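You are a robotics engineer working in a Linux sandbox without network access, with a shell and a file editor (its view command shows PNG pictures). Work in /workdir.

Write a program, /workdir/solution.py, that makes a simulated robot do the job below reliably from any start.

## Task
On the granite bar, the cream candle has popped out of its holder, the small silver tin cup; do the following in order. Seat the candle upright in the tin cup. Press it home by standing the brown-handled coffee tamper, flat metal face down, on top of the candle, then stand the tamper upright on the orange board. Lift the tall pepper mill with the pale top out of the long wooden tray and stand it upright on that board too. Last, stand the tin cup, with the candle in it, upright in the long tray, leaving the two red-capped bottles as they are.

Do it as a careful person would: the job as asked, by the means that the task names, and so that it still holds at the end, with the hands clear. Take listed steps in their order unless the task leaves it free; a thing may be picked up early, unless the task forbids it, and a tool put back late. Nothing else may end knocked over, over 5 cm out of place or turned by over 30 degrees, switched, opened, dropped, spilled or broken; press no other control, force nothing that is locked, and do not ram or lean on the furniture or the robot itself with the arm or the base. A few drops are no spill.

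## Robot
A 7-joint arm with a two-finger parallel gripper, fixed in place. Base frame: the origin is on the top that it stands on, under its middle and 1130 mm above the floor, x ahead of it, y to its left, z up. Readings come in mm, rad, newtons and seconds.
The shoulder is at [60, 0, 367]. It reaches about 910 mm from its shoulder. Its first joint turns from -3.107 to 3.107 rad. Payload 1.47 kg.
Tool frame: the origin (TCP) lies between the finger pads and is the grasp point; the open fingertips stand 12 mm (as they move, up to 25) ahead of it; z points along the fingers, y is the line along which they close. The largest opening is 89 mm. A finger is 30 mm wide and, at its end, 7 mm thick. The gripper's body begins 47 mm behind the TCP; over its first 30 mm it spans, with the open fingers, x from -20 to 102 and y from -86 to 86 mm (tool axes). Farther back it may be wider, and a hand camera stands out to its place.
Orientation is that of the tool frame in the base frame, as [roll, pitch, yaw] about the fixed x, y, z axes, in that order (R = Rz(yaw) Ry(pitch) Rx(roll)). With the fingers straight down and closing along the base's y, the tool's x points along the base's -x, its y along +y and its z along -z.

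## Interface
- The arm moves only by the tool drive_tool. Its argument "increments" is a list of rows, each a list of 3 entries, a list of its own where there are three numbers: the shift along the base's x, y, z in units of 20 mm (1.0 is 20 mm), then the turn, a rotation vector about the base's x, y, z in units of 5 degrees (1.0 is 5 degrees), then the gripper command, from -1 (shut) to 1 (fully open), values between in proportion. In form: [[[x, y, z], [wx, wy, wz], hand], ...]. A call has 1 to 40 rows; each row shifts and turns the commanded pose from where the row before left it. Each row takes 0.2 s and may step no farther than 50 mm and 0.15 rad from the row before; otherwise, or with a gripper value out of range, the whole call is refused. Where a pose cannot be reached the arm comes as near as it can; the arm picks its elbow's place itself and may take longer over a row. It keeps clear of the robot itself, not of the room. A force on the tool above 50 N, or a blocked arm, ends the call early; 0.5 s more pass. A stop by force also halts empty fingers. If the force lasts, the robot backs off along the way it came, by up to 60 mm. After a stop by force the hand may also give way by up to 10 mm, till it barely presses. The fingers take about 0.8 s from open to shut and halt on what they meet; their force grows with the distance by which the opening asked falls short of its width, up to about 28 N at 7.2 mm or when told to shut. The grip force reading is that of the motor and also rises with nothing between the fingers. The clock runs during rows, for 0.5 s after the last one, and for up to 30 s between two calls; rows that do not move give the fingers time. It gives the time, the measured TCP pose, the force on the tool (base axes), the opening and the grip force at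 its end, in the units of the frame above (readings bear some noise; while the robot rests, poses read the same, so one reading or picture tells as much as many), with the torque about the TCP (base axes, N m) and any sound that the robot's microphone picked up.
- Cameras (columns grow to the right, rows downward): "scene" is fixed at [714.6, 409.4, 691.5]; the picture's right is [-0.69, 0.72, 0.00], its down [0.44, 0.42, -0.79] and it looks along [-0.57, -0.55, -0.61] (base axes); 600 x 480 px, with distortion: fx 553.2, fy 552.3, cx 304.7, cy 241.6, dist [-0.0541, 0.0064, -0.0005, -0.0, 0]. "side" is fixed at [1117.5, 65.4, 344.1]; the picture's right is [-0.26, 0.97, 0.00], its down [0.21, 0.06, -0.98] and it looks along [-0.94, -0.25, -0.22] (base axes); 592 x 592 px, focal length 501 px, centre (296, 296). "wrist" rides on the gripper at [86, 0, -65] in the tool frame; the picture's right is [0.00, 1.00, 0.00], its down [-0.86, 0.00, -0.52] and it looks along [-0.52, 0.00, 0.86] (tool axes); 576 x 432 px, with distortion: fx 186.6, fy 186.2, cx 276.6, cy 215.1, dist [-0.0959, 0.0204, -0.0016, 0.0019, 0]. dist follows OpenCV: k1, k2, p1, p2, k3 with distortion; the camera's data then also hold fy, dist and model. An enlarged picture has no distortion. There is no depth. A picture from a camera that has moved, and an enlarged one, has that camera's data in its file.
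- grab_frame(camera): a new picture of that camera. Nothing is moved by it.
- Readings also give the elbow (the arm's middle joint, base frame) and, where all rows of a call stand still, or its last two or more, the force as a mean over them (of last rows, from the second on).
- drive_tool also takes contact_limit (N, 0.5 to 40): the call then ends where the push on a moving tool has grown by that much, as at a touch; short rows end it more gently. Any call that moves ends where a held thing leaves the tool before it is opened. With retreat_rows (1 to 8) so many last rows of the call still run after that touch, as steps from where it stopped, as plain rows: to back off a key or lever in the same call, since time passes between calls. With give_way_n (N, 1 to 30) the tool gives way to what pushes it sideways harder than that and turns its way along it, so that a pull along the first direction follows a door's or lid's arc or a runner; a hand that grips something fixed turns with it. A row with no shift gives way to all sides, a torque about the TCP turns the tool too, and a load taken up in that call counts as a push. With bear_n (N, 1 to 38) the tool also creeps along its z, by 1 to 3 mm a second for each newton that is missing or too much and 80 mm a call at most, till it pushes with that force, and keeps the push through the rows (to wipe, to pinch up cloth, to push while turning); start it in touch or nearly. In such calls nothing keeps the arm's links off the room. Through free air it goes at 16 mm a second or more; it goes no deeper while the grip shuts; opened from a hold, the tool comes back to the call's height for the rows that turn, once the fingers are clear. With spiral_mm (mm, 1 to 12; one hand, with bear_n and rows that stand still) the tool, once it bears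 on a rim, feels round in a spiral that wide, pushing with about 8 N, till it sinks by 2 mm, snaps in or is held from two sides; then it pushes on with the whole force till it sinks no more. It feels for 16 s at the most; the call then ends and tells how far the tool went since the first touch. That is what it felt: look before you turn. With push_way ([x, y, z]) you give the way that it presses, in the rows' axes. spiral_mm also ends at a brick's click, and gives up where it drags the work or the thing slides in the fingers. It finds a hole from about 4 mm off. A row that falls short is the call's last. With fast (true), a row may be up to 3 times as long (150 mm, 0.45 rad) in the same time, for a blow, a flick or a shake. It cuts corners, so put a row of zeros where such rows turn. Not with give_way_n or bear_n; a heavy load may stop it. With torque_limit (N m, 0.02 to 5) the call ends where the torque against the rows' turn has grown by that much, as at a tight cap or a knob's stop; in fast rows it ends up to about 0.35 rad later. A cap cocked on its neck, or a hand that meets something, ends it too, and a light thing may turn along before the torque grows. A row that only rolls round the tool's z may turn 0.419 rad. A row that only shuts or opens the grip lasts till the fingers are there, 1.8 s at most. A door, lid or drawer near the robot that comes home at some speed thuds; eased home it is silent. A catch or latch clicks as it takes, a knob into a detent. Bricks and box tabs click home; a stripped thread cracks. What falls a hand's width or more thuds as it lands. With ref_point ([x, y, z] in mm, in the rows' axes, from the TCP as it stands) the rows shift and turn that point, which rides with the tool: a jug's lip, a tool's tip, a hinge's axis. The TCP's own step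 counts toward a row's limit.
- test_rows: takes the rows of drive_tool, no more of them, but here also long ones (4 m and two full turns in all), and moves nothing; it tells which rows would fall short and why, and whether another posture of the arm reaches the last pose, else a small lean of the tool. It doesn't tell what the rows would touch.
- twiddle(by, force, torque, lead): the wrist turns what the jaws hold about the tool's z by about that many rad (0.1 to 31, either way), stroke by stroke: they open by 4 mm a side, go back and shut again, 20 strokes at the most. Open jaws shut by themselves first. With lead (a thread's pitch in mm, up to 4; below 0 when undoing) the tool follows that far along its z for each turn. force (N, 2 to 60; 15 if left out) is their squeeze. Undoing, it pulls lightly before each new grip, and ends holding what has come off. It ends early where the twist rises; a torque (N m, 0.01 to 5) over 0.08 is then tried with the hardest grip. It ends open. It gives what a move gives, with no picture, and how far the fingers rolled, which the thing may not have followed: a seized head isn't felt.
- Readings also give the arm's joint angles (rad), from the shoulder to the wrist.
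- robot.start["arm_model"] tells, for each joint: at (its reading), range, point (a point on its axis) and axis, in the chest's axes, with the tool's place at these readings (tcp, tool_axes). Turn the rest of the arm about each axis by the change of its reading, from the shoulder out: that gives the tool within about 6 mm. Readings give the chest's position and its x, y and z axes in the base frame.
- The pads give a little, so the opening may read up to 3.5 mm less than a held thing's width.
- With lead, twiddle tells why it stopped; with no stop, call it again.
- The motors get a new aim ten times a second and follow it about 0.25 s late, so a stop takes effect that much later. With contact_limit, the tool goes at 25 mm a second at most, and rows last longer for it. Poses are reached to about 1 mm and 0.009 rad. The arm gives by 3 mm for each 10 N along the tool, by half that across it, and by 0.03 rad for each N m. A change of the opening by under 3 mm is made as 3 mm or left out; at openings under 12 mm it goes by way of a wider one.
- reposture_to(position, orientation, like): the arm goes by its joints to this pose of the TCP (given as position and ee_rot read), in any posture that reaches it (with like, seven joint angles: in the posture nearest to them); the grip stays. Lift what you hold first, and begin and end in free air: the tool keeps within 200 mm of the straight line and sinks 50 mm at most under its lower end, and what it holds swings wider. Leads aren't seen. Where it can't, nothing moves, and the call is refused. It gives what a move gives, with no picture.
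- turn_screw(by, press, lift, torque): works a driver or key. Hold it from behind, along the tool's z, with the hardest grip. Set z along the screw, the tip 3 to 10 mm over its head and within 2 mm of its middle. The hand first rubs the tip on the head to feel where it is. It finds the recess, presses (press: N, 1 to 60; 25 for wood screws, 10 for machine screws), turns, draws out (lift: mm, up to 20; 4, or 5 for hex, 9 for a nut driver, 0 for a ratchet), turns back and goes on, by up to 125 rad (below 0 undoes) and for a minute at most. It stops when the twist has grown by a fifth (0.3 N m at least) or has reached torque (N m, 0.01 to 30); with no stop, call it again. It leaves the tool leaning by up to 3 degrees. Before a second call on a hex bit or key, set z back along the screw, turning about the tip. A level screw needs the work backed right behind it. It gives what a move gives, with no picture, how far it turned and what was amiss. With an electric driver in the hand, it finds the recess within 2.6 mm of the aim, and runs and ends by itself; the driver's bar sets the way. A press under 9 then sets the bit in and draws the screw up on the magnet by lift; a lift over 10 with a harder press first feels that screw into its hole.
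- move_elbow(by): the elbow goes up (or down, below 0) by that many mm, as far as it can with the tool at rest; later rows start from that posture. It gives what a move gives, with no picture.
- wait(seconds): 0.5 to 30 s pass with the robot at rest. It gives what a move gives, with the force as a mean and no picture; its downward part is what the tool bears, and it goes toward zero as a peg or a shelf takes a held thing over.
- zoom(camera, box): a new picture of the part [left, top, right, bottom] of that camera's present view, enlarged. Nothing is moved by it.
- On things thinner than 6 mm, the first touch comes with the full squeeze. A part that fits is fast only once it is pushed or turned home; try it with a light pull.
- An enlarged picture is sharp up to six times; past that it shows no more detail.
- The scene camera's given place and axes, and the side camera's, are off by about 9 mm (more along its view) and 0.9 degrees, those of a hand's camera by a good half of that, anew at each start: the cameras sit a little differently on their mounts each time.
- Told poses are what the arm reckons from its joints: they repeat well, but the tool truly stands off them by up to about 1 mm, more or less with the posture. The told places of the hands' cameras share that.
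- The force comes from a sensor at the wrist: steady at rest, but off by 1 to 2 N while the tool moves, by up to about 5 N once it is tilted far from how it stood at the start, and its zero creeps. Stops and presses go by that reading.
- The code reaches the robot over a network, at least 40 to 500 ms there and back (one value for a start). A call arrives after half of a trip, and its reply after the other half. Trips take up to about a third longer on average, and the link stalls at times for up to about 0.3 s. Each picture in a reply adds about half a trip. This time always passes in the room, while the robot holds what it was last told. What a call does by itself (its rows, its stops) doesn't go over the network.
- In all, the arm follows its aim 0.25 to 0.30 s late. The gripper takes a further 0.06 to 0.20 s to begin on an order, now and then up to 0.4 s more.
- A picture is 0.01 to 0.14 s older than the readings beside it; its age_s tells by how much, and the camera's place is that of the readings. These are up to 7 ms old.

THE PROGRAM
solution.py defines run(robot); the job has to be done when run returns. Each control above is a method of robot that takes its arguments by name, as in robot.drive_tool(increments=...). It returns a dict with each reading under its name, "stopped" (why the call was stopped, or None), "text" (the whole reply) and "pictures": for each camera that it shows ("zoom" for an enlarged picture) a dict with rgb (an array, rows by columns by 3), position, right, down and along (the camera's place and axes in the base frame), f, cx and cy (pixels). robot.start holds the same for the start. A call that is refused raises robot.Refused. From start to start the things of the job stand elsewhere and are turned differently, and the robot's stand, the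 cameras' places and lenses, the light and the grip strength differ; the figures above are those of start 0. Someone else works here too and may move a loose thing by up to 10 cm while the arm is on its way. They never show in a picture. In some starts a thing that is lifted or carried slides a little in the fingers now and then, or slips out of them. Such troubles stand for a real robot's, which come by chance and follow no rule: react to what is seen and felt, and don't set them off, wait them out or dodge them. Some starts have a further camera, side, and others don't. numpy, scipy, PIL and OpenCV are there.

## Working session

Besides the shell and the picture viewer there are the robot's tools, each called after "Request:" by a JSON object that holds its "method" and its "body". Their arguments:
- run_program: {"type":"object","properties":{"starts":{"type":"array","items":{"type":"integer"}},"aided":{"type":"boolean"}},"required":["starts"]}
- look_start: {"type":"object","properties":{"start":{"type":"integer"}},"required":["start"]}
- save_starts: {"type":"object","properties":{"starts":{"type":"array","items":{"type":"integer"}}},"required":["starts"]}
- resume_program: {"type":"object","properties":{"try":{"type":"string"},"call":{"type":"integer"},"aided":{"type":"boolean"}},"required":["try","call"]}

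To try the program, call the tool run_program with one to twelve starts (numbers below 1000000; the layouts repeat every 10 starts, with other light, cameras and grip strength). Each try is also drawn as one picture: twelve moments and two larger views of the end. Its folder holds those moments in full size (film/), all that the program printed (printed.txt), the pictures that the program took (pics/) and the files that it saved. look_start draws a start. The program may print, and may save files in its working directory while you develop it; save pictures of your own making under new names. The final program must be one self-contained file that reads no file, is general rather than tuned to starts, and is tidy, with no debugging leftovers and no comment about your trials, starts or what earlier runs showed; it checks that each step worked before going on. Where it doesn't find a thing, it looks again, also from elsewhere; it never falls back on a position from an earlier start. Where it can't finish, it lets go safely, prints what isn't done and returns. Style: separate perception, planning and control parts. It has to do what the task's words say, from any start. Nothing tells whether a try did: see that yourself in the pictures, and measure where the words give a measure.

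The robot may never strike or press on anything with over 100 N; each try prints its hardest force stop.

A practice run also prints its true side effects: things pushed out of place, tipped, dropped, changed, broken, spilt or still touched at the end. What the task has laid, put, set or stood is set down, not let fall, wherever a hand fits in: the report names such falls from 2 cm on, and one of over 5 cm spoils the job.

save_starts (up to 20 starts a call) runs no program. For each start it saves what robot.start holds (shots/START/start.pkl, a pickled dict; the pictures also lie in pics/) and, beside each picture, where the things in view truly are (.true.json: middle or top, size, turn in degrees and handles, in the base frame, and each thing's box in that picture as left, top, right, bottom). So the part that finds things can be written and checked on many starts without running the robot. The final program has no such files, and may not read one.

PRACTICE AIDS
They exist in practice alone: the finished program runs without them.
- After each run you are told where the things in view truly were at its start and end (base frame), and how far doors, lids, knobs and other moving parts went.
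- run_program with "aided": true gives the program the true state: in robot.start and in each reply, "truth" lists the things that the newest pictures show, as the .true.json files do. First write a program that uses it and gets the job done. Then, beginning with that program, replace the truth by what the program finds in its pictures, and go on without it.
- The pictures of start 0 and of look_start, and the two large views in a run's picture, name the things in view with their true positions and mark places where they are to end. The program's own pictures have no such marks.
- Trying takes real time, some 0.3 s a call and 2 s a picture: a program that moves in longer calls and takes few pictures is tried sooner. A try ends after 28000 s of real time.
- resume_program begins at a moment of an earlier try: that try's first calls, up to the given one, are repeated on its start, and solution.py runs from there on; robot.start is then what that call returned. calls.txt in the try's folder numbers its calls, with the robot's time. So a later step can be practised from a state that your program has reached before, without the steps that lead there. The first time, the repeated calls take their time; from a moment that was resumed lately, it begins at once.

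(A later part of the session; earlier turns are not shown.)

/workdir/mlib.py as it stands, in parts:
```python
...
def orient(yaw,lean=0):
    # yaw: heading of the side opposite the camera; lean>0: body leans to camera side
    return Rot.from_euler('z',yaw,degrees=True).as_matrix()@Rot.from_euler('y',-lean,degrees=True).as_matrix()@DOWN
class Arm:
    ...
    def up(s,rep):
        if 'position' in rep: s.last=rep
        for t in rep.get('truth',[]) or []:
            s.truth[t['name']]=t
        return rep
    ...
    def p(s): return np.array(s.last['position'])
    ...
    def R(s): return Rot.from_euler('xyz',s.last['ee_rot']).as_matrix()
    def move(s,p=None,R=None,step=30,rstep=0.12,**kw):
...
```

Request:
{"method": "run_program", "body": {"starts": [0,1,2,3,4,5], "aided": true}}

```text
start 0: the program ran to its end; ended at 124 s after 58 calls; force stops 1, the hardest at 60 N; side effects: none; picture: runs/004_start0/film.png
truly, at the start (base frame, mm): candle middle [435.0, -144.0, 35.0], turned -54.0 degrees; tin cup middle [219.0, -171.0, 25.0], turned -12.0 degrees; tamper middle [371.0, 135.0, 43.0], turned 56.0 degrees; orange board middle [340.0, -10.0, 2.0], turned 90.0 degrees; pepper pot middle [271.0, -400.0, 136.0], turned 90.0 degrees; wooden tray middle [270.0, -480.0, 31.0], turned 90.0 degrees; vinegar bottle middle [271.0, -495.0, 130.0], turned -105.0 degrees; straw mat middle [301.0, -468.0, 2.0], its own corners [[403.0, -703.0, 2.0], [401.0, -246.0, 2.0], [204.0, -237.0, 2.0], [206.0, -694.0, 2.0]], 100% lying open; vinegar bottle middle [271.0, -575.0, 130.0], turned -143.0 degrees
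truly, at the end (base frame, mm): candle middle [261.0, -409.0, 52.0], turned -12.0 degrees; tin cup middle [261.0, -409.0, 38.0], turned 30.0 degrees; tamper middle [410.0, -11.0, 47.0], turned 127.0 degrees; orange board middle [340.0, -10.0, 2.0], turned 90.0 degrees; pepper pot middle [279.0, -9.0, 128.0], turned 89.0 degrees; wooden tray middle [271.0, -493.0, 31.0], turned 89.0 degrees; vinegar bottle middle [272.0, -508.0, 130.0], turned -106.0 degrees; vinegar bottle middle [271.0, -588.0, 130.0], turned -144.0 degrees; straw mat middle [301.0, -468.0, 2.0], its own corners [[403.0, -703.0, 2.0], [400.0, -246.0, 2.0], [204.0, -237.0, 2.0], [206.0, -694.0, 2.0]], 100% lying open
truly, parts that move: microwave power dial turns from 0 (shut) to 180 (open) degrees: 180 at the start, 180 to 180 on the way, 180 at the end; bottle cooler right lid slides from 0 (shut) to 470 (open) mm: 0 at the start, 0 to 0 on the way, 0 at the end; bottle cooler left lid slides from 0 (shut) to 470 (open) mm: 460 at the start, 460 to 460 on the way, 460 at the end; microwave timer dial turns from 0 (shut) to 300 (open) degrees: -0 at the start, -0 to -0 on the way, -0 at the end; microwave door turns from 0 (shut) to 100 (open) degrees: 0 at the start, 0 to 0 on the way, 0 at the end
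.0 27.3 stop None
      T candle ([270.0, -269.0, 113.0], 0, [78.0, 148.0])
      T tin cup ([270.0, -269.0, 99.0], 0, [73.0, 124.0])
move [ 270. -390.  130.] t 115.4 p [271.2, -390.5, 129.3] F [0.1, 0.1, 0.0] M [-0.01, 0.02, 0.01] w 10.8 2.4 stop stopped in row 7: the held thing left the tool; the commanded pose is now the measured one
   TEXT ['stopped in row 7: the held thing left the tool; the commanded pose is now the measured one']
      T candle ([259.0, -392.0, 51.0], 0, [16.0, 87.0])
      T tin cup ([259.0, -392.0, 38.0], 0, [12.0, 63.0])
move [ 282.2 -388.5   78. ] t 117.2 p [281.5, -399.6, 110.4] F [-0.3, -0.3, 4.9] M [0.01, 0.08, 0.0] w 0.0 22.7 stop stopped in row 4: the force on the tool passed its limit at 60 N (the readings are from after the stop); the commanded pose is now the measured one
   TEXT ['stops so far: 1, the hardest at 60 N', 'stopped in row 4: the force on the tool passed its limit at 60 N (the readings are from after the stop); the commanded pose is now the measured one']
      T candle ([264.0, -403.0, 52.0], 1, [16.0, 87.0])
      T tin cup ([264.0, -404.0, 38.0], 0, [12.0, 63.0])
      T wooden tray ([271.0, -490.0, 31.0], 0, [3.0, 59.0])
move [ 282.2 -388.5   56. ] t 118.6 p [281.8, -400.0, 110.6] F [0.4, -0.2, 2.0] M [-0.07, 0.01, 0.01] w 0.0 23.3 stop stopped in row 3: the force on the tool changed by as much as was asked; the commanded pose now lies on the row's line, as far along as the tool got
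   TEXT ['stops so far: 1, the hardest at 60 N', "stopped in row 3: the force on the tool changed by as much as was asked; the commanded pose now lies on the row's line, as far along as the tool got"]
      T candle ([265.0, -405.0, 52.0], 1, [16.0, 87.0])
      T tin cup ([264.0, -405.0, 38.0], 0, [12.0, 63.0])
      T wooden tray ([271.0, -493.0, 31.0], 0, [3.0, 59.0])
hand 0.7567567567567568 t 120.5 p [281.0, -398.1, 110.1] F [0.1, 0.2, 0.1] M [-0.04, 0.02, 0.0] w 78.3 0.1 stop None
   TEXT ['mean force: [0.29, 0.12, 0.79]', 'stops so far: 1, the hardest at 60 N']
      T candle ([261.0, -409.0, 52.0], 0, [16.0, 87.0])
      T tin cup ([261.0, -409.0, 38.0], 0, [12.0, 63.0])
move [ 281.  -398.1  330. ] t 122.9 p [281.1, -398.5, 331.6] F [0.5, 0.0, 0.5] M [-0.01, 0.05, 0.0] w 78.3 0.1 stop None
   TEXT ['stops so far: 1, the hardest at 60 N']
hand 1 t 124.1 p [280.9, -398.5, 331.1] F [0.2, 0.2, 0.1] M [-0.03, 0.02, 0.01] w 88.8 0.1 stop None
   TEXT ['mean force: [0.23, 0.02, 0.1]', 'stops so far: 1, the hardest at 60 N']

start 1: the program ran to its end; ended at 120 s after 58 calls; force stops 0; side effects: none; picture: runs/004_start1/film.png
truly, at the start (base frame, mm): candle middle [466.0, -248.0, 35.0], turned 126.0 degrees; tin cup middle [118.0, -263.0, 25.0], turned 137.0 degrees; tamper middle [418.0, 211.0, 43.0], turned 102.0 degrees; orange board middle [294.0, 11.0, 2.0], turned -71.0 degrees; pepper pot middle [271.0, -400.0, 136.0], turned 90.0 degrees; wooden tray middle [270.0, -480.0, 31.0], turned 90.0 degrees; vinegar bottle middle [271.0, -495.0, 130.0], turned -105.0 degrees
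truly, at the end (base frame, mm): candle middle [271.0, -391.0, 51.0], turned 171.0 degrees; tin cup middle [271.0, -391.0, 38.0], turned -178.0 degrees; tamper middle [364.0, 11.0, 47.0], turned 172.0 degrees; orange board middle [294.0, 11.0, 2.0], turned -71.0 degrees; pepper pot middle [232.0, 11.0, 128.0], turned 90.0 degrees; wooden tray middle [271.0, -481.0, 31.0], turned 90.0 degrees; vinegar bottle middle [271.0, -497.0, 130.0], turned -105.0 degrees; vinegar bottle middle [271.0, -577.0, 130.0], turned -143.0 degrees; straw mat middle [301.0, -468.0, 2.0], its own corners [[403.0, -703.0, 2.0], [401.0, -246.0, 2.0], [204.0, -237.0, 2.0], [206.0, -694.0, 2.0]], 100% lying open
truly, parts that move: microwave power dial turns from 0 (shut) to 180 (open) degrees: 180 at the start, 180 to 180 on the way, 180 at the end; bottle cooler left lid slides from 0 (shut) to 470 (open) mm: 460 at the start, 460 to 460 on the way, 460 at the end; bottle cooler right lid slides from 0 (shut) to 470 (open) mm: 0 at the start, 0 to 0 on the way, 0 at the end; microwave timer dial turns from 0 (shut) to 300 (open) degrees: -0 at the start, -0 to -0 on the way, -0 at the end; microwave door turns from 0 (shut) to 100 (open) degrees: 0 at the start, 0 to 0 on the way, 0 at the end
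88.5 0.1 stop None
move [ 118. -264.   56.] t 103.5 p [118.4, -264.2, 55.9] F [-0.6, -0.1, 0.8] M [0.02, -0.09, 0.01] w 88.5 0.1 stop None
hand -1 t 105.5 p [118.2, -264.2, 56.3] F [-0.4, -0.4, 0.4] M [0.02, -0.09, -0.01] w 69.2 28.1 stop None
   TEXT ['mean force: [-0.57, -0.04, 0.85]']
      T candle ([119.0, -264.0, 39.0], 0, [4.0, 74.0])
      T tin cup ([119.0, -264.0, 25.0], 0, [0.0, 51.0])
move [ 118.2 -264.2  130. ] t 107.1 p [118.4, -263.3, 129.8] F [-0.4, 0.1, -1.3] M [-0.01, -0.07, 0.02] w 69.2 27.7 stop None
      T candle ([119.0, -263.0, 113.0], 0, [77.0, 148.0])
      T tin cup ([119.0, -263.0, 99.0], 0, [73.0, 124.0])
move [ 270. -271.  130.] t 109.3 p [269.4, -272.4, 129.3] F [-0.9, -0.1, -1.0] M [0.02, -0.12, 0.0] w 69.2 28.0 stop None
      T candle ([270.0, -272.0, 112.0], 0, [77.0, 147.0])
      T tin cup ([270.0, -272.0, 98.0], 0, [73.0, 124.0])
move [ 270. -391.  130.] t 111.1 p [270.1, -390.5, 129.5] F [-0.6, 0.5, -0.9] M [-0.08, -0.09, 0.0] w 69.2 28.0 stop None
      T candle ([271.0, -390.0, 112.0], 0, [77.0, 147.0])
      T tin cup ([271.0, -390.0, 98.0], 0, [73.0, 124.0])
move [ 269.1 -391.5   78. ] t 112.5 p [269.6, -391.4, 78.0] F [-0.6, 0.1, -1.1] M [-0.03, -0.1, 0.0] w 69.2 27.8 stop None
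      T candle ([270.0, -391.0, 61.0], 0, [26.0, 96.0])
      T tin cup ([270.0, -391.0, 47.0], 0, [22.0, 72.0])
move [ 269.1 -391.5   56. ] t 114.7 p [270.1, -391.7, 68.7] F [-0.5, 0.2, -0.5] M [-0.05, -0.09, 0.01] w 69.2 28.0 stop stopped in row 8: the force on the tool changed by as much as was asked; the commanded pose now lies on the row's line, as far along as the tool got
   TEXT ["stopped in row 8: the force on the tool changed by as much as was asked; the commanded pose now lies on the row's line, as far along as the tool got"]
      T candle ([271.0, -391.0, 52.0], 0, [17.0, 87.0])
      T tin cup ([271.0, -391.0, 38.0], 0, [13.0, 63.0])
      T wooden tray ([271.0, -481.0, 31.0], 0, [3.0, 59.0])
hand 0.7567567567567568 t 115.9 p [270.2, -391.7, 68.6] F [-0.7, 0.3, 0.4] M [-0.04, -0.11, 0.01] w 77.5 0.0 stop None
   TEXT ['mean force: [-0.65, 0.19, 0.2]']
      T candle ([271.0, -391.0, 51.0], 0, [16.0, 87.0])
      T tin cup ([271.0, -391.0, 38.0], 0, [12.0, 63.0])
move [ 270.2 -391.7  330. ] t 118.3 p [269.4, -391.4, 329.2] F [-0.5, -0.1, 0.0] M [0.01, -0.08, 0.0] w 77.5 0.1 stop None
hand 1 t 119.8 p [269.6, -391.5, 329.1] F [-0.4, 0.0, 0.4] M [0.01, -0.07, 0.0] w 88.8 0.1 stop None
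   TEXT ['mean force: [-0.56, 0.07, 0.42]']

start 2: the program ran to its end; ended at 133 s after 58 calls; force stops 0; side effects: none; picture: runs/004_start2/film.png
truly, at the start (base frame, mm): candle middle [442.0, -283.0, 35.0], turned -21.0 degrees; tin cup middle [108.0, -209.0, 25.0], turned 178.0 degrees; tamper middle [377.0, 188.0, 43.0], turned -125.0 degrees; orange board middle [340.0, -10.0, 2.0], turned 90.0 degrees; pepper pot middle [271.0, -400.0, 136.0], turned 90.0 degrees; wooden tray middle [270.0, -480.0, 31.0], turned 90.0 degrees; vinegar bottle middle [271.0, -495.0, 130.0], turned -105.0 degrees; straw mat middle [301.0, -468.0, 2.0], its own corners [[403.0, -703.0, 2.0], [401.0, -246.0, 2.0], [204.0, -237.0, 2.0], [206.0, -694.0, 2.0]], 100% lying open; vinegar bottle middle [271.0, -575.0, 130.0], turned -143.0 degrees
truly, at the end (base frame, mm): candle middle [270.0, -390.0, 52.0], turned 24.0 degrees; tin cup middle [270.0, -390.0, 38.0], turned -137.0 degrees; tamper middle [409.0, -10.0, 47.0], turned -55.0 degrees; orange board middle [340.0, -10.0, 2.0], turned 90.0 degrees; pepper pot middle [279.0, -10.0, 128.0], turned 90.0 degrees; wooden tray middle [271.0, -481.0, 31.0], turned 90.0 degrees; vinegar bottle middle [271.0, -496.0, 130.0], turned -105.0 degrees; vinegar bottle middle [271.0, -576.0, 130.0], turned -143.0 degrees; straw mat middle [301.0, -468.0, 2.0], its own corners [[403.0, -703.0, 2.0], [401.0, -246.0, 2.0], [204.0, -237.0, 2.0], [206.0, -694.0, 2.0]], 100% lying open
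truly, parts that move: microwave power dial turns from 0 (shut) to 180 (open) degrees: 180 at the start, 180 to 180 on the way, 180 at the end; bottle cooler left lid slides from 0 (shut) to 470 (open) mm: 460 at the start, 460 to 460 on the way, 460 at the end; bottle cooler right lid slides from 0 (shut) to 470 (open) mm: 0 at the start, 0 to 0 on the way, 0 at the end; microwave timer dial turns from 0 (shut) to 300 (open) degrees: -0 at the start, -0 to -0 on the way, -0 at the end; microwave door turns from 0 (shut) to 100 (open) degrees: 0 at the start, 0 to 0 on the way, 0 at the end
14.2 p [107.5, -209.1, 55.8] F [0.0, -0.4, 0.1] M [0.07, 0.01, 0.01] w 88.8 0.0 stop None
hand -1 t 116.3 p [107.6, -209.1, 56.3] F [0.2, -0.7, 0.0] M [0.03, 0.03, 0.03] w 69.7 28.2 stop None
   TEXT ['mean force: [-0.11, -0.44, 0.46]']
      T candle ([109.0, -210.0, 39.0], 0, [4.0, 74.0])
      T tin cup ([109.0, -210.0, 25.0], 0, [0.0, 51.0])
move [ 107.6 -209.1  130. ] t 118.2 p [108.0, -208.9, 129.2] F [-0.1, -0.1, -1.9] M [0.02, 0.0, 0.0] w 69.7 28.0 stop None
      T candle ([109.0, -210.0, 112.0], 0, [77.0, 147.0])
      T tin cup ([109.0, -210.0, 98.0], 0, [73.0, 124.0])
move [ 270. -270.  130.] t 120.9 p [270.6, -271.0, 129.5] F [-0.1, -0.1, -1.2] M [0.03, 0.0, 0.01] w 69.7 27.6 stop None
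      T candle ([272.0, -271.0, 113.0], 1, [77.0, 148.0])
      T tin cup ([271.0, -271.0, 99.0], 0, [73.0, 124.0])
move [ 270. -390.  130.] t 122.9 p [269.6, -389.3, 130.3] F [0.3, -0.5, -1.6] M [0.09, 0.05, 0.01] w 69.7 27.6 stop None
      T candle ([271.0, -390.0, 113.0], 0, [78.0, 148.0])
      T tin cup ([271.0, -389.0, 99.0], 0, [74.0, 125.0])
move [ 268.6 -390.3   78. ] t 124.6 p [268.4, -390.1, 78.0] F [-0.1, 0.0, -1.6] M [0.03, -0.01, 0.0] w 69.7 27.6 stop None
      T candle ([270.0, -390.0, 61.0], 0, [26.0, 96.0])
      T tin cup ([270.0, -390.0, 47.0], 0, [21.0, 72.0])
move [ 268.6 -390.3   56. ] t 127.1 p [268.9, -391.1, 68.8] F [0.1, -0.5, 0.5] M [-0.01, 0.02, 0.01] w 69.7 27.9 stop stopped in row 8: the force on the tool changed by as much as was asked; the commanded pose now lies on the row's line, as far along as the tool got
   TEXT ["stopped in row 8: the force on the tool changed by as much as was asked; the commanded pose now lies on the row's line, as far along as the tool got"]
      T candle ([270.0, -391.0, 52.0], 1, [17.0, 87.0])
      T tin cup ([270.0, -391.0, 38.0], 0, [12.0, 63.0])
      T wooden tray ([271.0, -481.0, 31.0], 0, [3.0, 59.0])
hand 0.7567567567567568 t 128.6 p [268.1, -390.3, 68.9] F [0.2, 0.1, 0.1] M [0.0, 0.04, 0.01] w 78.4 0.2 stop None
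   TEXT ['mean force: [0.11, -0.13, 0.22]']
      T candle ([270.0, -390.0, 52.0], 0, [16.0, 87.0])
      T tin cup ([270.0, -390.0, 38.0], 0, [12.0, 63.0])
move [ 268.1 -390.3  330. ] t 131.3 p [268.0, -390.1, 329.9] F [-0.3, -0.3, -0.2] M [0.06, -0.02, 0.0] w 78.4 0.1 stop None
      T candle ([270.0, -390.0, 52.0], 0, [17.0, 87.0])
hand 1 t 132.6 p [268.3, -389.9, 329.4] F [-0.3, -0.2, -0.2] M [0.04, -0.04, -0.01] w 88.8 0.1 stop None
   TEXT ['mean force: [-0.18, -0.07, -0.2]']

start 3: the program ran to its end; ended at 128 s after 58 calls; force stops 0; side effects: tamper tipped; tamper was dropped, not set down; tamper was not pressed home; tamper was let fall 7 cm into its place; picture: runs/004_start3/film.png
truly, at the start (base frame, mm): candle middle [391.0, -143.0, 35.0], turned -54.0 degrees; tin cup middle [132.0, -199.0, 25.0], turned 60.0 degrees; tamper middle [371.0, 182.0, 43.0], turned 143.0 degrees; orange board middle [340.0, -10.0, 2.0], turned 90.0 degrees; pepper pot middle [274.0, -374.0, 136.0], turned -93.0 degrees; wooden tray middle [270.0, -480.0, 31.0], turned 90.0 degrees; microwave power dial middle [398.0, 321.0, 212.0], turned to 180.0 degrees (shut 0.0, open 180.0); microwave timer dial middle [398.0, 321.0, 106.0], turned to -0.0 degrees (shut 0.0, open 300.0)
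truly, at the end (base frame, mm): candle middle [270.0, -392.0, 51.0], turned -10.0 degrees; tin cup middle [270.0, -392.0, 38.0], turned 104.0 degrees; tamper middle [388.0, 32.0, 27.0], turned -84.0 degrees; orange board middle [340.0, -10.0, 2.0], turned 90.0 degrees; pepper pot middle [280.0, -11.0, 128.0], turned -92.0 degrees; wooden tray middle [271.0, -481.0, 31.0], turned 90.0 degrees; vinegar bottle middle [271.0, -496.0, 130.0], turned -105.0 degrees; vinegar bottle middle [272.0, -576.0, 130.0], turned -142.0 degrees; straw mat middle [301.0, -468.0, 2.0], its own corners [[403.0, -703.0, 2.0], [401.0, -246.0, 2.0], [204.0, -237.0, 2.0], [206.0, -694.0, 2.0]], 100% lying open
truly, parts that move: microwave power dial turns from 0 (shut) to 180 (open) degrees: 180 at the start, 180 to 180 on the way, 180 at the end; microwave timer dial turns from 0 (shut) to 300 (open) degrees: -0 at the start, -0 to -0 on the way, -0 at the end; bottle cooler right lid slides from 0 (shut) to 470 (open) mm: 0 at the start, 0 to 0 on the way, 0 at the end; bottle cooler left lid slides from 0 (shut) to 470 (open) mm: 460 at the start, 460 to 460 on the way, 460 at the end; microwave door turns from 0 (shut) to 100 (open) degrees: 0 at the start, 0 to 0 on the way, 0 at the end; microwave turntable turns from 0 (shut) to 90 (open) degrees: 0 at the start, 0 to 0 on the way, 0 at the end
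 -199.8, 313.4] F [-0.1, 0.4, -0.2] M [-0.07, -0.01, 0.01] w 88.8 0.0 stop None
move [ 132. -199.  136.] t 108.7 p [131.3, -198.1, 136.5] F [0.1, 0.1, 0.5] M [0.0, 0.02, 0.01] w 88.8 0.1 stop None
move [ 132. -199.   56.] t 110.7 p [131.8, -199.8, 55.2] F [0.0, 0.2, -0.1] M [-0.04, 0.0, 0.02] w 88.8 0.1 stop None
hand -1 t 112.8 p [132.1, -200.0, 55.5] F [-0.2, -0.1, 0.5] M [-0.01, -0.03, 0.0] w 68.0 27.7 stop None
   TEXT ['mean force: [0.02, 0.02, 0.35]']
move [ 132.1 -200.   130. ] t 114.5 p [132.3, -199.4, 130.5] F [-0.2, 0.4, -1.5] M [-0.04, -0.05, 0.0] w 68.0 27.9 stop None
      T candle ([132.0, -199.0, 114.0], 0, [79.0, 149.0])
      T tin cup ([132.0, -199.0, 101.0], 0, [75.0, 126.0])
move [ 270. -271.  130.] t 116.8 p [269.4, -271.7, 129.0] F [-0.3, 0.1, -1.5] M [-0.04, -0.03, 0.0] w 68.0 27.7 stop None
      T candle ([269.0, -271.0, 113.0], 0, [77.0, 148.0])
      T tin cup ([269.0, -271.0, 99.0], 0, [73.0, 124.0])
move [ 270. -391.  130.] t 118.8 p [270.3, -390.5, 130.2] F [0.0, 0.4, -1.3] M [-0.05, 0.01, 0.01] w 68.0 28.1 stop None
      T candle ([270.0, -390.0, 114.0], 0, [79.0, 149.0])
      T tin cup ([270.0, -390.0, 100.0], 0, [75.0, 126.0])
move [ 270.3 -391.5   78. ] t 120.3 p [270.1, -391.9, 78.3] F [0.1, 0.1, -1.1] M [-0.01, 0.01, 0.0] w 68.0 28.0 stop None
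      T candle ([269.0, -391.0, 62.0], 0, [27.0, 97.0])
      T tin cup ([270.0, -391.0, 48.0], 0, [23.0, 74.0])
move [ 270.3 -391.5   56. ] t 122.6 p [270.3, -392.3, 68.3] F [0.0, -0.8, 0.4] M [-0.03, 0.05, 0.02] w 68.0 27.8 stop stopped in row 8: the force on the tool changed by as much as was asked; the commanded pose now lies on the row's line, as far along as the tool got
   TEXT ["stopped in row 8: the force on the tool changed by as much as was asked; the commanded pose now lies on the row's line, as far along as the tool got"]
      T candle ([270.0, -392.0, 52.0], 0, [17.0, 87.0])
      T tin cup ([270.0, -392.0, 38.0], 0, [12.0, 63.0])
      T wooden tray ([271.0, -481.0, 31.0], 0, [3.0, 59.0])
hand 0.7567567567567568 t 123.7 p [270.4, -392.0, 68.0] F [0.0, 0.4, -0.1] M [-0.05, 0.0, 0.0] w 77.5 0.0 stop None
   TEXT ['mean force: [-0.07, -0.12, 0.16]']
      T candle ([270.0, -392.0, 51.0], 0, [16.0, 87.0])
move [ 270.4 -392.   330. ] t 126.3 p [270.8, -391.5, 330.3] F [-0.3, 0.0, -0.1] M [0.01, -0.05, 0.0] w 78.0 0.0 stop None
hand 1 t 127.6 p [270.8, -391.6, 329.9] F [0.0, 0.1, -0.2] M [-0.01, 0.0, 0.0] w 88.8 0.0 stop None
   TEXT ['mean force: [-0.28, 0.0, -0.13]']

start 4: the program ran to its end; ended at 175 s after 67 calls; force stops 0; side effects: pepper mill tipped; pepper mill on the floor; vinagre broken; vinagre was to be left alone; picture: runs/004_start4/film.png
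truly, at the start (base frame, mm): candle middle [462.0, -231.0, 35.0], turned -142.0 degrees; tin cup middle [123.0, -215.0, 25.0], turned -8.0 degrees; tamper middle [439.0, 240.0, 43.0], turned 75.0 degrees; orange board middle [310.0, 10.0, 2.0], turned -61.0 degrees; pepper pot middle [271.0, -400.0, 136.0], turned 90.0 degrees; wooden tray middle [270.0, -480.0, 31.0], turned 90.0 degrees; microwave power dial middle [398.0, 321.0, 212.0], turned to 180.0 degrees (shut 0.0, open 180.0); microwave timer dial middle [398.0, 321.0, 106.0], turned to -0.0 degrees (shut 0.0, open 300.0); microwave door middle [159.0, 348.0, 154.0], turned to 0.0 degrees (shut 0.0, open 100.0); tea box middle [365.0, 500.0, 375.0], turned 10.0 degrees
truly, at the end (base frame, mm): candle middle [462.0, -231.0, 35.0], turned -142.0 degrees; tin cup middle [123.0, -215.0, 25.0], turned -8.0 degrees; tamper middle [439.0, 240.0, 43.0], turned 75.0 degrees; orange board middle [310.0, 10.0, 2.0], turned -61.0 degrees; pepper pot middle [854.0, -301.0, -1099.0], turned -175.0 degrees; wooden tray middle [266.0, -483.0, 31.0], turned 89.0 degrees; vinegar bottle middle [265.0, -578.0, 130.0], turned -143.0 degrees; straw mat middle [301.0, -468.0, 2.0], its own corners [[403.0, -702.0, 2.0], [401.0, -245.0, 2.0], [204.0, -237.0, 2.0], [206.0, -693.0, 2.0]], 100% lying open; napkin dispenser middle [290.0, -825.0, 75.0], turned 0.0 degrees
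truly, parts that move: microwave power dial turns from 0 (shut) to 180 (open) degrees: 180 at the start, 180 to 180 on the way, 180 at the end; microwave timer dial turns from 0 (shut) to 300 (open) degrees: -0 at the start, -0 to -0 on the way, -0 at the end; microwave door turns from 0 (shut) to 100 (open) degrees: 0 at the start, 0 to 0 on the way, 0 at the end; bottle cooler right lid slides from 0 (shut) to 470 (open) mm: 0 at the start, 0 to 0 on the way, 0 at the end; bottle cooler left lid slides from 0 (shut) to 470 (open) mm: 460 at the start, 460 to 460 on the way, 460 at the end
   TEXT ['stops so far: 1']
move [ 123. -215.  136.] t 154.0 p [123.6, -213.8, 201.5] F [0.1, -0.1, -0.1] M [0.01, 0.03, 0.01] w 88.8 0.1 stop None
   TEXT ["out of reach, approached as far as the arm can: row 5 (row 5: the arm would meet the robot's body; short by 7.0 mm and 0.0 rad)", 'stops so far: 1']
move [ 123. -215.   56.] t 155.8 p [123.3, -214.0, 185.9] F [-0.2, -0.5, 0.0] M [0.07, -0.02, 0.0] w 88.8 0.1 stop None
   TEXT ["out of reach, approached as far as the arm can: row 2 (row 2: the arm would meet the robot's body; short by 14.0 mm and 0.0 rad)", 'stops so far: 1']
hand -1 t 157.6 p [123.2, -214.2, 185.9] F [-0.2, -0.4, -0.1] M [0.06, -0.03, 0.0] w 0.0 23.0 stop None
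   TEXT ['mean force: [-0.21, -0.39, -0.06]', 'stops so far: 1']
move [ 123.2 -214.2  130. ] t 158.4 p [123.2, -214.2, 185.9] F [0.0, -0.4, -0.1] M [0.06, 0.0, 0.0] w 0.0 22.6 stop None
   TEXT ["out of reach, approached as far as the arm can: row 1 (row 1: the arm would meet the robot's body; short by 14.0 mm and 0.0 rad)", 'stops so far: 1']
move [ 268. -271.  130.] t 160.9 p [268.2, -270.7, 130.2] F [0.0, -0.5, -0.2] M [0.07, 0.01, 0.0] w 0.0 22.1 stop None
   TEXT ['stops so far: 1']
move [ 268. -391.  130.] t 162.9 p [268.6, -392.0, 129.6] F [0.2, -0.4, 0.2] M [0.05, 0.03, -0.01] w 0.0 22.4 stop None
   TEXT ['stops so far: 1']
      T pepper pot ([396.0, -380.0, 63.0], 107, [-16.0, 141.0])
      T wooden tray ([268.0, -482.0, 31.0], 0, [3.0, 59.0])
move [ 413.6 -568.    78. ] t 166.7 p [412.8, -567.1, 78.5] F [-0.2, -0.4, -0.1] M [0.05, -0.02, 0.01] w 0.0 22.6 stop None
   TEXT ['heard: thud, thud, thud, thud', 'stops so far: 1']
      T pepper pot ([888.0, -322.0, -1078.0], 98, [-1136.0, -1020.0])
      T wooden tray ([266.0, -483.0, 31.0], 0, [3.0, 59.0])
move [ 413.6 -568.    56. ] t 169.7 p [415.1, -568.4, 55.8] F [0.2, -0.2, 0.1] M [0.04, 0.05, 0.01] w 0.0 22.4 stop None
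   TEXT ['heard: crash', 'stops so far: 1']
      T pepper pot ([854.0, -301.0, -1099.0], 89, [-1134.0, -1063.0])
hand 0.7567567567567568 t 171.3 p [415.0, -568.5, 55.8] F [0.2, -0.3, 0.0] M [0.04, 0.05, 0.01] w 78.4 0.2 stop None
   TEXT ['mean force: [0.2, -0.26, 0.02]', 'stops so far: 1']
move [ 415.  -568.5  330. ] t 174.1 p [413.6, -568.5, 329.5] F [-0.1, -0.2, -0.6] M [0.03, 0.0, 0.0] w 78.4 0.1 stop None
   TEXT ['stops so far: 1']
hand 1 t 175.3 p [414.3, -568.6, 330.4] F [0.0, -0.4, -0.3] M [0.07, 0.01, 0.0] w 88.4 0.0 stop None
   TEXT ['mean force: [0.01, -0.36, -0.24]', 'stops so far: 1']

start 5: the program ran to its end; ended at 132 s after 58 calls; force stops 0; side effects: none; picture: runs/004_start5/film.png
truly, at the start (base frame, mm): candle middle [455.0, -35.0, 35.0], turned 132.0 degrees; tin cup middle [347.0, -58.0, 25.0], turned 41.0 degrees; tamper middle [380.0, 380.0, 43.0], turned -55.0 degrees; orange board middle [282.0, 175.0, 2.0], turned 83.0 degrees; pepper pot middle [271.0, -300.0, 136.0], turned 90.0 degrees; wooden tray middle [270.0, -380.0, 31.0], turned 90.0 degrees; vinegar bottle middle [271.0, -395.0, 130.0], turned -105.0 degrees; vinegar bottle middle [271.0, -475.0, 130.0], turned -143.0 degrees; straw mat middle [301.0, -368.0, 2.0], its own corners [[403.0, -603.0, 2.0], [401.0, -146.0, 2.0], [204.0, -137.0, 2.0], [206.0, -594.0, 2.0]], 100% lying open
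truly, at the end (base frame, mm): candle middle [270.0, -290.0, 52.0], turned 179.0 degrees; tin cup middle [270.0, -290.0, 38.0], turned 89.0 degrees; tamper middle [351.0, 175.0, 47.0], turned 11.0 degrees; orange board middle [282.0, 175.0, 2.0], turned 83.0 degrees; pepper pot middle [221.0, 174.0, 128.0], turned 90.0 degrees; wooden tray middle [270.0, -381.0, 31.0], turned 90.0 degrees; vinegar bottle middle [271.0, -396.0, 130.0], turned -105.0 degrees; vinegar bottle middle [271.0, -476.0, 130.0], turned -143.0 degrees; straw mat middle [301.0, -368.0, 2.0], its own corners [[403.0, -603.0, 2.0], [401.0, -146.0, 2.0], [204.0, -137.0, 2.0], [206.0, -594.0, 2.0]], 100% lying open
truly, parts that move: bottle cooler right lid slides from 0 (shut) to 470 (open) mm: 0 at the start, 0 to 0 on the way, 0 at the end; bottle cooler left lid slides from 0 (shut) to 470 (open) mm: 460 at the start, 460 to 460 on the way, 460 at the end; microwave power dial turns from 0 (shut) to 180 (open) degrees: 180 at the start, 180 to 180 on the way, 180 at the end; microwave timer dial turns from 0 (shut) to 300 (open) degrees: -0 at the start, -0 to -0 on the way, -0 at the end; microwave door turns from 0 (shut) to 100 (open) degrees: 0 at the start, 0 to 0 on the way, 0 at the end
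, 128.0], 0, [4.0, 251.0])
move [347.  -58.  314.8] t 109.2 p [348.5, -58.2, 314.6] F [0.1, 0.3, -0.2] M [-0.05, 0.03, -0.01] w 88.8 0.0 stop None
move [347. -58. 136.] t 111.3 p [346.3, -57.5, 135.6] F [0.1, 0.1, 0.0] M [-0.01, 0.01, -0.02] w 88.8 0.0 stop None
move [347. -58.  56.] t 113.5 p [347.2, -58.4, 55.5] F [0.1, 0.0, 0.0] M [-0.01, 0.02, 0.0] w 88.8 0.0 stop None
hand -1 t 115.6 p [346.8, -58.2, 55.9] F [0.2, -0.2, -0.2] M [0.03, 0.04, 0.0] w 69.2 28.2 stop None
   TEXT ['mean force: [0.03, 0.04, 0.16]']
move [346.8 -58.2 130. ] t 117.5 p [347.0, -58.1, 129.7] F [0.1, 0.2, -1.8] M [-0.03, 0.01, -0.02] w 69.2 28.1 stop None
      T candle ([347.0, -58.0, 113.0], 1, [78.0, 148.0])
      T tin cup ([347.0, -58.0, 99.0], 0, [74.0, 124.0])
move [ 270. -170.  130.] t 120.0 p [270.1, -170.3, 129.3] F [0.0, 0.3, -1.8] M [-0.02, 0.01, -0.01] w 69.2 26.4 stop None
      T candle ([270.0, -170.0, 112.0], 1, [77.0, 148.0])
      T tin cup ([270.0, -170.0, 98.0], 1, [73.0, 124.0])
move [ 270. -290.  130.] t 122.2 p [270.5, -289.8, 130.2] F [0.0, -0.2, -1.7] M [0.03, -0.01, -0.01] w 69.2 26.7 stop None
      T candle ([270.0, -290.0, 113.0], 1, [78.0, 149.0])
      T tin cup ([270.0, -290.0, 99.0], 0, [74.0, 125.0])
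move [ 270.5 -289.8   78. ] t 124.0 p [270.5, -289.6, 77.9] F [0.1, -0.1, -1.7] M [0.01, 0.02, -0.01] w 69.2 27.2 stop None
      T candle ([270.0, -290.0, 61.0], 1, [25.0, 96.0])
      T tin cup ([270.0, -290.0, 47.0], 0, [21.0, 72.0])
move [ 270.5 -289.8   56. ] t 126.3 p [270.6, -289.9, 68.9] F [0.0, -0.1, -0.2] M [-0.07, 0.01, -0.02] w 69.2 26.7 stop stopped in row 7: the force on the tool changed by as much as was asked; the commanded pose now lies on the row's line, as far along as the tool got
   TEXT ["stopped in row 7: the force on the tool changed by as much as was asked; the commanded pose now lies on the row's line, as far along as the tool got"]
      T candle ([270.0, -290.0, 52.0], 1, [16.0, 87.0])
      T tin cup ([270.0, -290.0, 38.0], 0, [12.0, 63.0])
      T wooden tray ([270.0, -381.0, 31.0], 0, [3.0, 59.0])
hand 0.7567567567567568 t 127.6 p [270.6, -289.8, 68.8] F [0.0, 0.1, -0.1] M [-0.01, 0.0, -0.01] w 77.6 0.1 stop None
   TEXT ['mean force: [0.02, 0.0, -0.15]']
move [ 270.6 -289.8  330. ] t 130.3 p [270.2, -289.4, 330.6] F [0.0, -0.2, 0.1] M [0.04, 0.0, -0.02] w 77.6 0.0 stop None
hand 1 t 131.8 p [270.1, -289.9, 330.0] F [0.0, 0.1, -0.1] M [0.01, 0.0, -0.02] w 88.8 0.1 stop None
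   TEXT ['mean force: [-0.07, 0.07, -0.2]']
```

```bash
cd /workdir
f(){ sed -E 's/ M \[[^]]*\]//; s/stop None//; s/stopped in row ([0-9]+): the force on the tool changed.*/CONTACT/' $1 | grep -v 'TEXT \[.mean force' | cut -c1-170; }; f runs/004_start3/printed.txt | sed -n '12,75p'; echo; f runs/004_start4/printed.txt | sed -n '8,22p'
```

```text
move [ 391.  -143.   339.9] t 10.4 p [391.3, -143.4, 339.6] F [0.2, 0.1, 0.0] w 88.8 0.1 
move [ 391. -143.  152.] t 12.6 p [391.1, -142.1, 152.5] F [0.0, 0.1, 0.0] w 88.8 0.1 
move [ 391. -143.   72.] t 14.5 p [391.3, -143.2, 72.2] F [0.3, 0.3, 0.5] w 88.8 0.0 
hand -1 t 16.6 p [391.2, -143.3, 72.1] F [0.0, 0.1, 0.1] w 44.0 28.0 
move [ 391.2 -143.3  137.1] t 18.4 p [391.1, -143.1, 136.9] F [0.1, -0.1, -1.0] w 44.0 27.7 
      T candle ([391.0, -143.0, 100.0], 0, [65.0, 135.0])
move [ 132.1 -199.1  136.9] t 21.9 p [131.8, -198.5, 136.6] F [0.0, 0.1, -0.8] w 44.0 27.5 
      T candle ([132.0, -199.0, 100.0], 0, [65.0, 135.0])
move [ 131.8 -198.5   86. ] t 23.4 p [132.4, -199.2, 87.9] F [-1.1, 2.5, 6.8] w 44.0 27.6 
      T candle ([132.0, -199.0, 51.0], 0, [16.0, 86.0])
move [ 131.8 -198.5   64. ] t 25.7 p [132.4, -199.7, 76.0] F [-0.1, -0.4, -1.1] w 44.0 27.7 stop CONTACT
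   TEXT ["CONTACT
      T candle ([132.0, -200.0, 39.0], 0, [4.0, 74.0])
      T tin cup ([132.0, -200.0, 25.0], 0, [0.0, 51.0])
hand 0.3513513513513513 t 27.0 p [132.1, -198.7, 75.9] F [0.0, -0.2, 0.0] w 60.0 0.0 
      T candle ([132.0, -199.0, 39.0], 0, [4.0, 74.0])
      T tin cup ([132.0, -199.0, 25.0], 0, [0.0, 51.0])
move [ 132.1 -198.7  175.9] t 30.3 p [131.7, -199.0, 176.9] F [0.0, -0.2, 0.0] w 60.0 0.0 
hand 1 t 31.7 p [132.2, -198.9, 176.5] F [0.0, 0.1, 0.2] w 88.8 0.0 
move [371.  142.  176.5] t 35.2 p [371.4, 141.4, 175.4] F [-0.3, -0.5, 0.4] w 88.8 0.1 
move [371.  142.  141.3] t 36.3 p [371.9, 142.0, 142.2] F [-0.1, -0.2, 0.1] w 88.8 0.0 
move [371. 182.  72.] t 38.4 p [370.6, 182.0, 70.7] F [-0.1, -0.3, 0.0] w 88.8 0.1 
hand -1 t 40.7 p [370.8, 182.3, 70.9] F [0.0, -0.2, 0.3] w 39.2 27.7 
move [370.8 182.3  80.9] t 41.6 p [370.5, 182.4, 81.2] F [-0.2, -0.1, -3.0] w 39.2 27.6 
      T tamper ([371.0, 182.0, 53.0], 0, [10.0, 95.0])
move [370.5 122.4 101.2] t 43.3 p [370.3, 121.7, 102.1] F [-0.2, -0.1, -3.4] w 36.5 27.9 
      T tamper ([371.0, 140.0, 53.0], 1, [10.0, 96.0])
move [370.3 121.7 167.1] t 45.1 p [370.4, 121.6, 166.4] F [-0.5, -0.1, -3.7] w 36.5 27.8 
      T tamper ([371.0, 141.0, 117.0], 1, [74.0, 160.0])
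move [ 132.  -199.   166.4] t 47.0 p [291.3, 15.8, 166.3] F [0.1, -0.2, -0.4] w 0.0 20.3 stop stopped in row 7: the held thing left the tool; the commanded pose is now th
   TEXT ['stopped in row 7: the held thing left the tool; the commanded pose is now the measured one']
      T tamper ([388.0, 32.0, 27.0], 97, [-13.0, 67.0])
move [  35.3 -215.2  156. ] t 52.3 p [35.6, -214.4, 157.0] F [-0.4, 0.3, 0.6] w 0.0 20.7 
move [  35.3 -215.2  134. ] t 55.5 p [36.1, -215.3, 134.1] F [-0.2, -0.2, 0.3] w 0.0 20.8 
hand 0.5765765765765767 t 57.2 p [36.1, -215.3, 134.1] F [0.1, -0.1, 0.1] w 70.5 0.0 
wait t 59.9 p [36.1, -215.3, 134.1] F [-0.1, 0.0, 0.2] w 70.5 0.1 
hand -1 t 61.6 p [36.1, -215.4, 134.0] F [0.1, 0.1, 0.2] w 0.0 21.8 
move [  36.1 -215.4  154. ] t 62.7 p [35.8, -215.4, 154.2] F [0.2, -0.1, -0.1] w 0.0 21.4 
move [410.  -10.  154.2] t 67.9 p [410.4, -10.3, 154.3] F [0.1, 0.1, 0.0] w 0.0 21.4 
move [410. -10.  86.] t 69.6 p [409.8, -9.7, 85.2] F [0.1, -0.4, -0.2] w 0.0 21.6 
move [410. -10.  64.] t 72.5 p [409.3, -10.1, 64.6] F [0.3, -0.1, 0.1] w 0.0 21.5 
hand 1 t 74.5 p [409.4, -10.1, 64.5] F [0.2, -0.1, 0.0] w 88.8 0.0 
move [425.  -47.3 133.6] t 75.8 p [425.0, -47.5, 133.6] F [0.1, 0.2, -0.1] w 88.8 0.1 
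move [425.  -47.5 330. ] t 79.0 p [425.0, -47.9, 331.1] F [-0.1, 0.1, -0.1] w 88.8 0.1 
move [425.  -47.9 331.1] t 80.3 p [424.6, -47.5, 330.3] F [0.1, 0.2, -0.1] w 88.8 0.1 
move [ 274.  -374.   330.3] t 83.4 p [273.5, -374.1, 330.5] F [-0.1, 0.1, 0.2] w 88.8 0.0 
move [ 274. -374.  312.] t 84.4 p [274.3, -373.8, 312.3] F [-0.1, 0.1, -0.2] w 88.8 0.0 
move [ 274. -374.  232.] t 86.3 p [273.5, -373.6, 232.1] F [-0.2, 0.1, 0.2] w 88.8 0.2 
hand -1 t 88.4 p [273.6, -373.6, 231.8] F [0.2, -0.3, 0.3] w 63.2 28.0 
      T pepper pot ([274.0, -374.0, 136.0], 0, [12.0, 260.0])
      T wooden tray ([270.0, -480.0, 31.0], 0, [3.0, 59.0])
move [ 273.6 -373.6  316.8] t 90.3 p [273.6, -373.6, 316.9] F [-0.2, -0.1, -3.0] w 63.2 28.0 
      T pepper pot ([274.0, -374.0, 221.0], 0, [97.0, 345.0])
      T wooden tray ([270.0, -481.0, 31.0], 0, [3.0, 59.0])
move [280.  -10.  316.9] t 94.9 p [279.3, -11.0, 317.4] F [-0.1, 0.0, -3.1] w 63.2 27.8 
      T pepper pot ([279.0, -11.0, 222.0], 0, [98.0, 345.0])
move [280. -10. 234.] t 96.8 p [280.0, -9.7, 233.4] F [0.2, 0.2, -3.1] w 63.2 27.7 
      T pepper pot ([280.0, -10.0, 138.0], 0, [14.0, 261.0])
move [280. -10. 212.] t 99.1 p [280.0, -9.6, 223.5] F [-0.1, 0.1, -2.3] w 63.2 27.5 stop CONTACT
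   TEXT ["CONTACT
      T pepper pot ([280.0, -10.0, 128.0], 0, [4.0, 252.0])
hand 1 t 100.4 p [280.0, -9.5, 223.5] F [0.0, -0.2, -0.2] w 88.8 0.0 
      T pepper pot ([280.0, -11.0, 128.0], 0, [4.0, 251.0])
move [280.   -9.5 313.5] t 101.8 p [279.6, -9.6, 313.9] F [0.1, 0.2, 0.2] w 88.8 0.0 

[1.025, -0.241, -0.756, 2.334, -0.197, 0.993, -2.751] [73.9, -46.7, 661.0]
move [453.7  93.1 340. ] t 2.4 p [453.4, 92.5, 340.1] F [-0.1, 0.0, -0.1] w 88.8 0.1 
move [ 380. -100.  340.] t 5.8 p [402.9, -39.7, 341.3] F [-0.1, 0.2, 0.2] w 88.8 0.0 
   TEXT ['out of reach, approached as far as the arm can: row 10 (row 10: joint 2, 7 at its end (1 is at the shoulder); short by 6.0 mm and 0.052 rad)']
move [402.9 -39.7 341.3] t 7.4 p [403.6, -38.9, 341.1] F [0.0, 0.0, 0.1] w 88.8 0.1 
   TEXT ['out of reach, approached as far as the arm can: row 1 (row 1: joint 2, 7 at its end (1 is at the shoulder); short by 1.0 mm and 0.105 rad)']
move [ 462.  -231.   341.1] t 8.2 p [402.5, -38.4, 342.3] F [-0.1, 0.0, -0.2] w 88.8 0.0 
   TEXT ['out of reach, approached as far as the arm can: row 1 (row 1: joint 2, 7 at its end (1 is at the shoulder); short by 13.0 mm and 0.105 rad)']
move [ 462. -231.  152.] t 9.1 p [401.9, -39.4, 342.1] F [0.0, 0.0, 0.2] w 88.8 0.1 
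   TEXT ['out of reach, approached as far as the arm can: row 1 (row 1: joint 2, 7 at its end (1 is at the shoulder); short by 19.0 mm and 0.105 rad)']
move [ 462. -231.   72.] t 10.0 p [401.9, -39.5, 342.1] F [-0.1, -0.1, 0.1] w 88.8 0.1 
   TEXT ['out of reach, approached as far as the arm can: row 1 (row 1: joint 2, 7 at its end (1 is at the shoulder); short by 15.0 mm and 0.07 rad)']
hand -1 t 11.6 p [401.9, -39.5, 342.0] F [-0.2, 0.0, 0.2] w 0.0 22.4 
move [401.9 -39.5 407. ] t 13.2 p [401.8, -38.9, 407.1] F [-0.2, 0.0, 0.0] w 0.0 23.1 
move [ 62.8 -22.9 407.1] t 16.6 p [143.9, -27.2, 406.6] F [0.0, 0.0, -0.1] w 0.0 22.8 
```

```bash
cd /workdir; df -h . | tail -1; free -g | head -2; mkdir -p src
cat > src/dev.py <<'EOF'


# ---------------------------------------------------------------- dev harness
import pickle as _pickle, time as _time, traceback as _tb
_LOG = open('log.txt', 'w', buffering=1)
def dlog(*a):
    print(*[np.round(x, 2) if isinstance(x, (np.ndarray, float, np.floating)) else x for x in a], file=_LOG)
class _Spy:
    NAMES = ['candle', 'tin cup', 'tamper', 'pepper pot', 'orange board', 'wooden tray']
    STD = ('clock','position','ee_rot','ft_force','moment','grip_width','gripper_force','joint angles','elbow','chest position','chest axes',"joints allow a turn about the tool's z of",'mean force')
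    def __init__(s, robot):
        s._r = robot; s.start = robot.start; s.Refused = robot.Refused; s.rec = []; s.truth = {}; s.seen = {}; s.n = 0
        s._note('start', {}, robot.start)
    def _note(s, name, kw, rep):
        slim = dict(rep); slim['pictures'] = {c: {k: v for k, v in p.items() if k != 'rgb'} for c, p in rep.get('pictures', {}).items()}
        for t in rep.get('truth') or []: s.truth[t['name']] = t
        s.rec.append((name, kw, slim, dict(s.truth)))
        if 'position' in rep:
            extra = [l[:110] for l in rep['text'].split('\n') if l.split(':')[0] not in s.STD]
            dlog(' #%d' % s.n, name[:6], len(kw.get('increments', [])), {k: v for k, v in kw.items() if k != 'increments'} or '', 't', rep['clock'], rep['position'], 'F', rep.get('mean force', rep['ft_force']), 'w', rep['grip_width'], rep['gripper_force'], extra or '')
        elif name == 'test_rows':
            dlog(' #%d' % s.n, 'test', rep['text'][:150].replace('\n', ' | '))
        for n in s.NAMES:
            t = s.truth.get(n)
            if t:
                k = (t['centre'], t['tilt'])
                if s.seen.get(n) != k: dlog('      T', n, *k); s.seen[n] = k
    def __getattr__(s, name):
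        def call(**kw):
            s.n += 1
            try:
                rep = getattr(s._r, name)(**kw)
            except s.Refused as e:
                dlog(' #%d' % s.n, name, 'REFUSED', e); s.rec.append((name, kw, str(e), dict(s.truth))); raise
            s._note(name, kw, rep)
            return rep
        return call
_run = run
def run(robot):
    global SPY
    SPY = _Spy(robot); t = _time.process_time()
    try:
        _run(SPY)
    except BaseException:
        dlog(_tb.format_exc()); raise
    finally:
        dlog('cpu', _time.process_time() - t)
        _pickle.dump(SPY.rec, open('rec.pkl', 'wb'))
EOF
cat mlib.py > solution.py; cat >> solution.py <<'EOF'
Arm.log=lambda *a:None
def proj(p,X):
    d=np.array(X)-p['position']; z=d@p['along']
    return np.array([p['cx']+p['f']*(d@p['right'])/z,p['cy']+p['f']*(d@p['down'])/z]),p['f']/z
def zoom(a,p,X,half):
    (u,v),k=proj(p,X); h=half*k; H,W=p['rgb'].shape[:2]
    box=[max(0,int(u-h*4/3)),max(0,int(v-h)),min(W,int(u+h*4/3)),min(H,int(v+h))]
    return a.up(a.r.zoom(camera='wrist',box=box))
def grab(a): return a.up(a.r.grab_frame(camera='wrist'))['pictures']['wrist']
def H(psi,lean=0): return orient(psi+180,lean)
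def run(robot):
    a=Arm(robot)
    a.move([*a.p[:2],360])
    a.up(robot.move_elbow(by=200))
    sg=-np.sign(a.last['joint angles'][6])
    a.move(R=H(sg*100))
    a.move([340,sg*200-70,340],H(sg*60))
    a.up(robot.move_elbow(by=200))
    for k in (sg,0,-sg):
        a.move([350,k*200-70,340],H(k*60)); p=grab(a)
        a.up(robot.zoom(camera='wrist',box=[132,20,420,236]))
    a.move([350,-70,340],H(0))
    print(robot.test_rows(increments=[[[0,0,-10],[0,0,0],1],[[-12,0,0],[0,0,0],1],[[50,0,0],[0,0,0],1]]).keys())
    print(robot.test_rows(increments=[[[0,0,-10],[0,0,0],1]])['text'])
    for n,psi,lean,z in [('candle',-20,0,150),('tin cup',-20,0,130),('tamper',-90,35,140),('pepper pot',40,0,320)]:
        T=np.array(a.truth[n]['centre']); R=H(psi,lean); off=-R[:2,2]*100
        a.move([*(T[:2]+2*off),330],R)
        a.move([*(T[:2]+off),z],R); p=grab(a)
        T=np.array(a.truth[n]['centre'])
        zoom(a,p,T+[0,0,60*(n=='pepper pot')],70 if n!='pepper pot' else 100)
        a.move([*(a.p[:2]+off),330],R)
EOF
cat src/dev.py >> solution.py
```

```text
/dev/vda        252G  1.5G   80G   2% /
               total        used        free      shared  buff/cache   available
Mem:               3           0           3           0           0           3
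```

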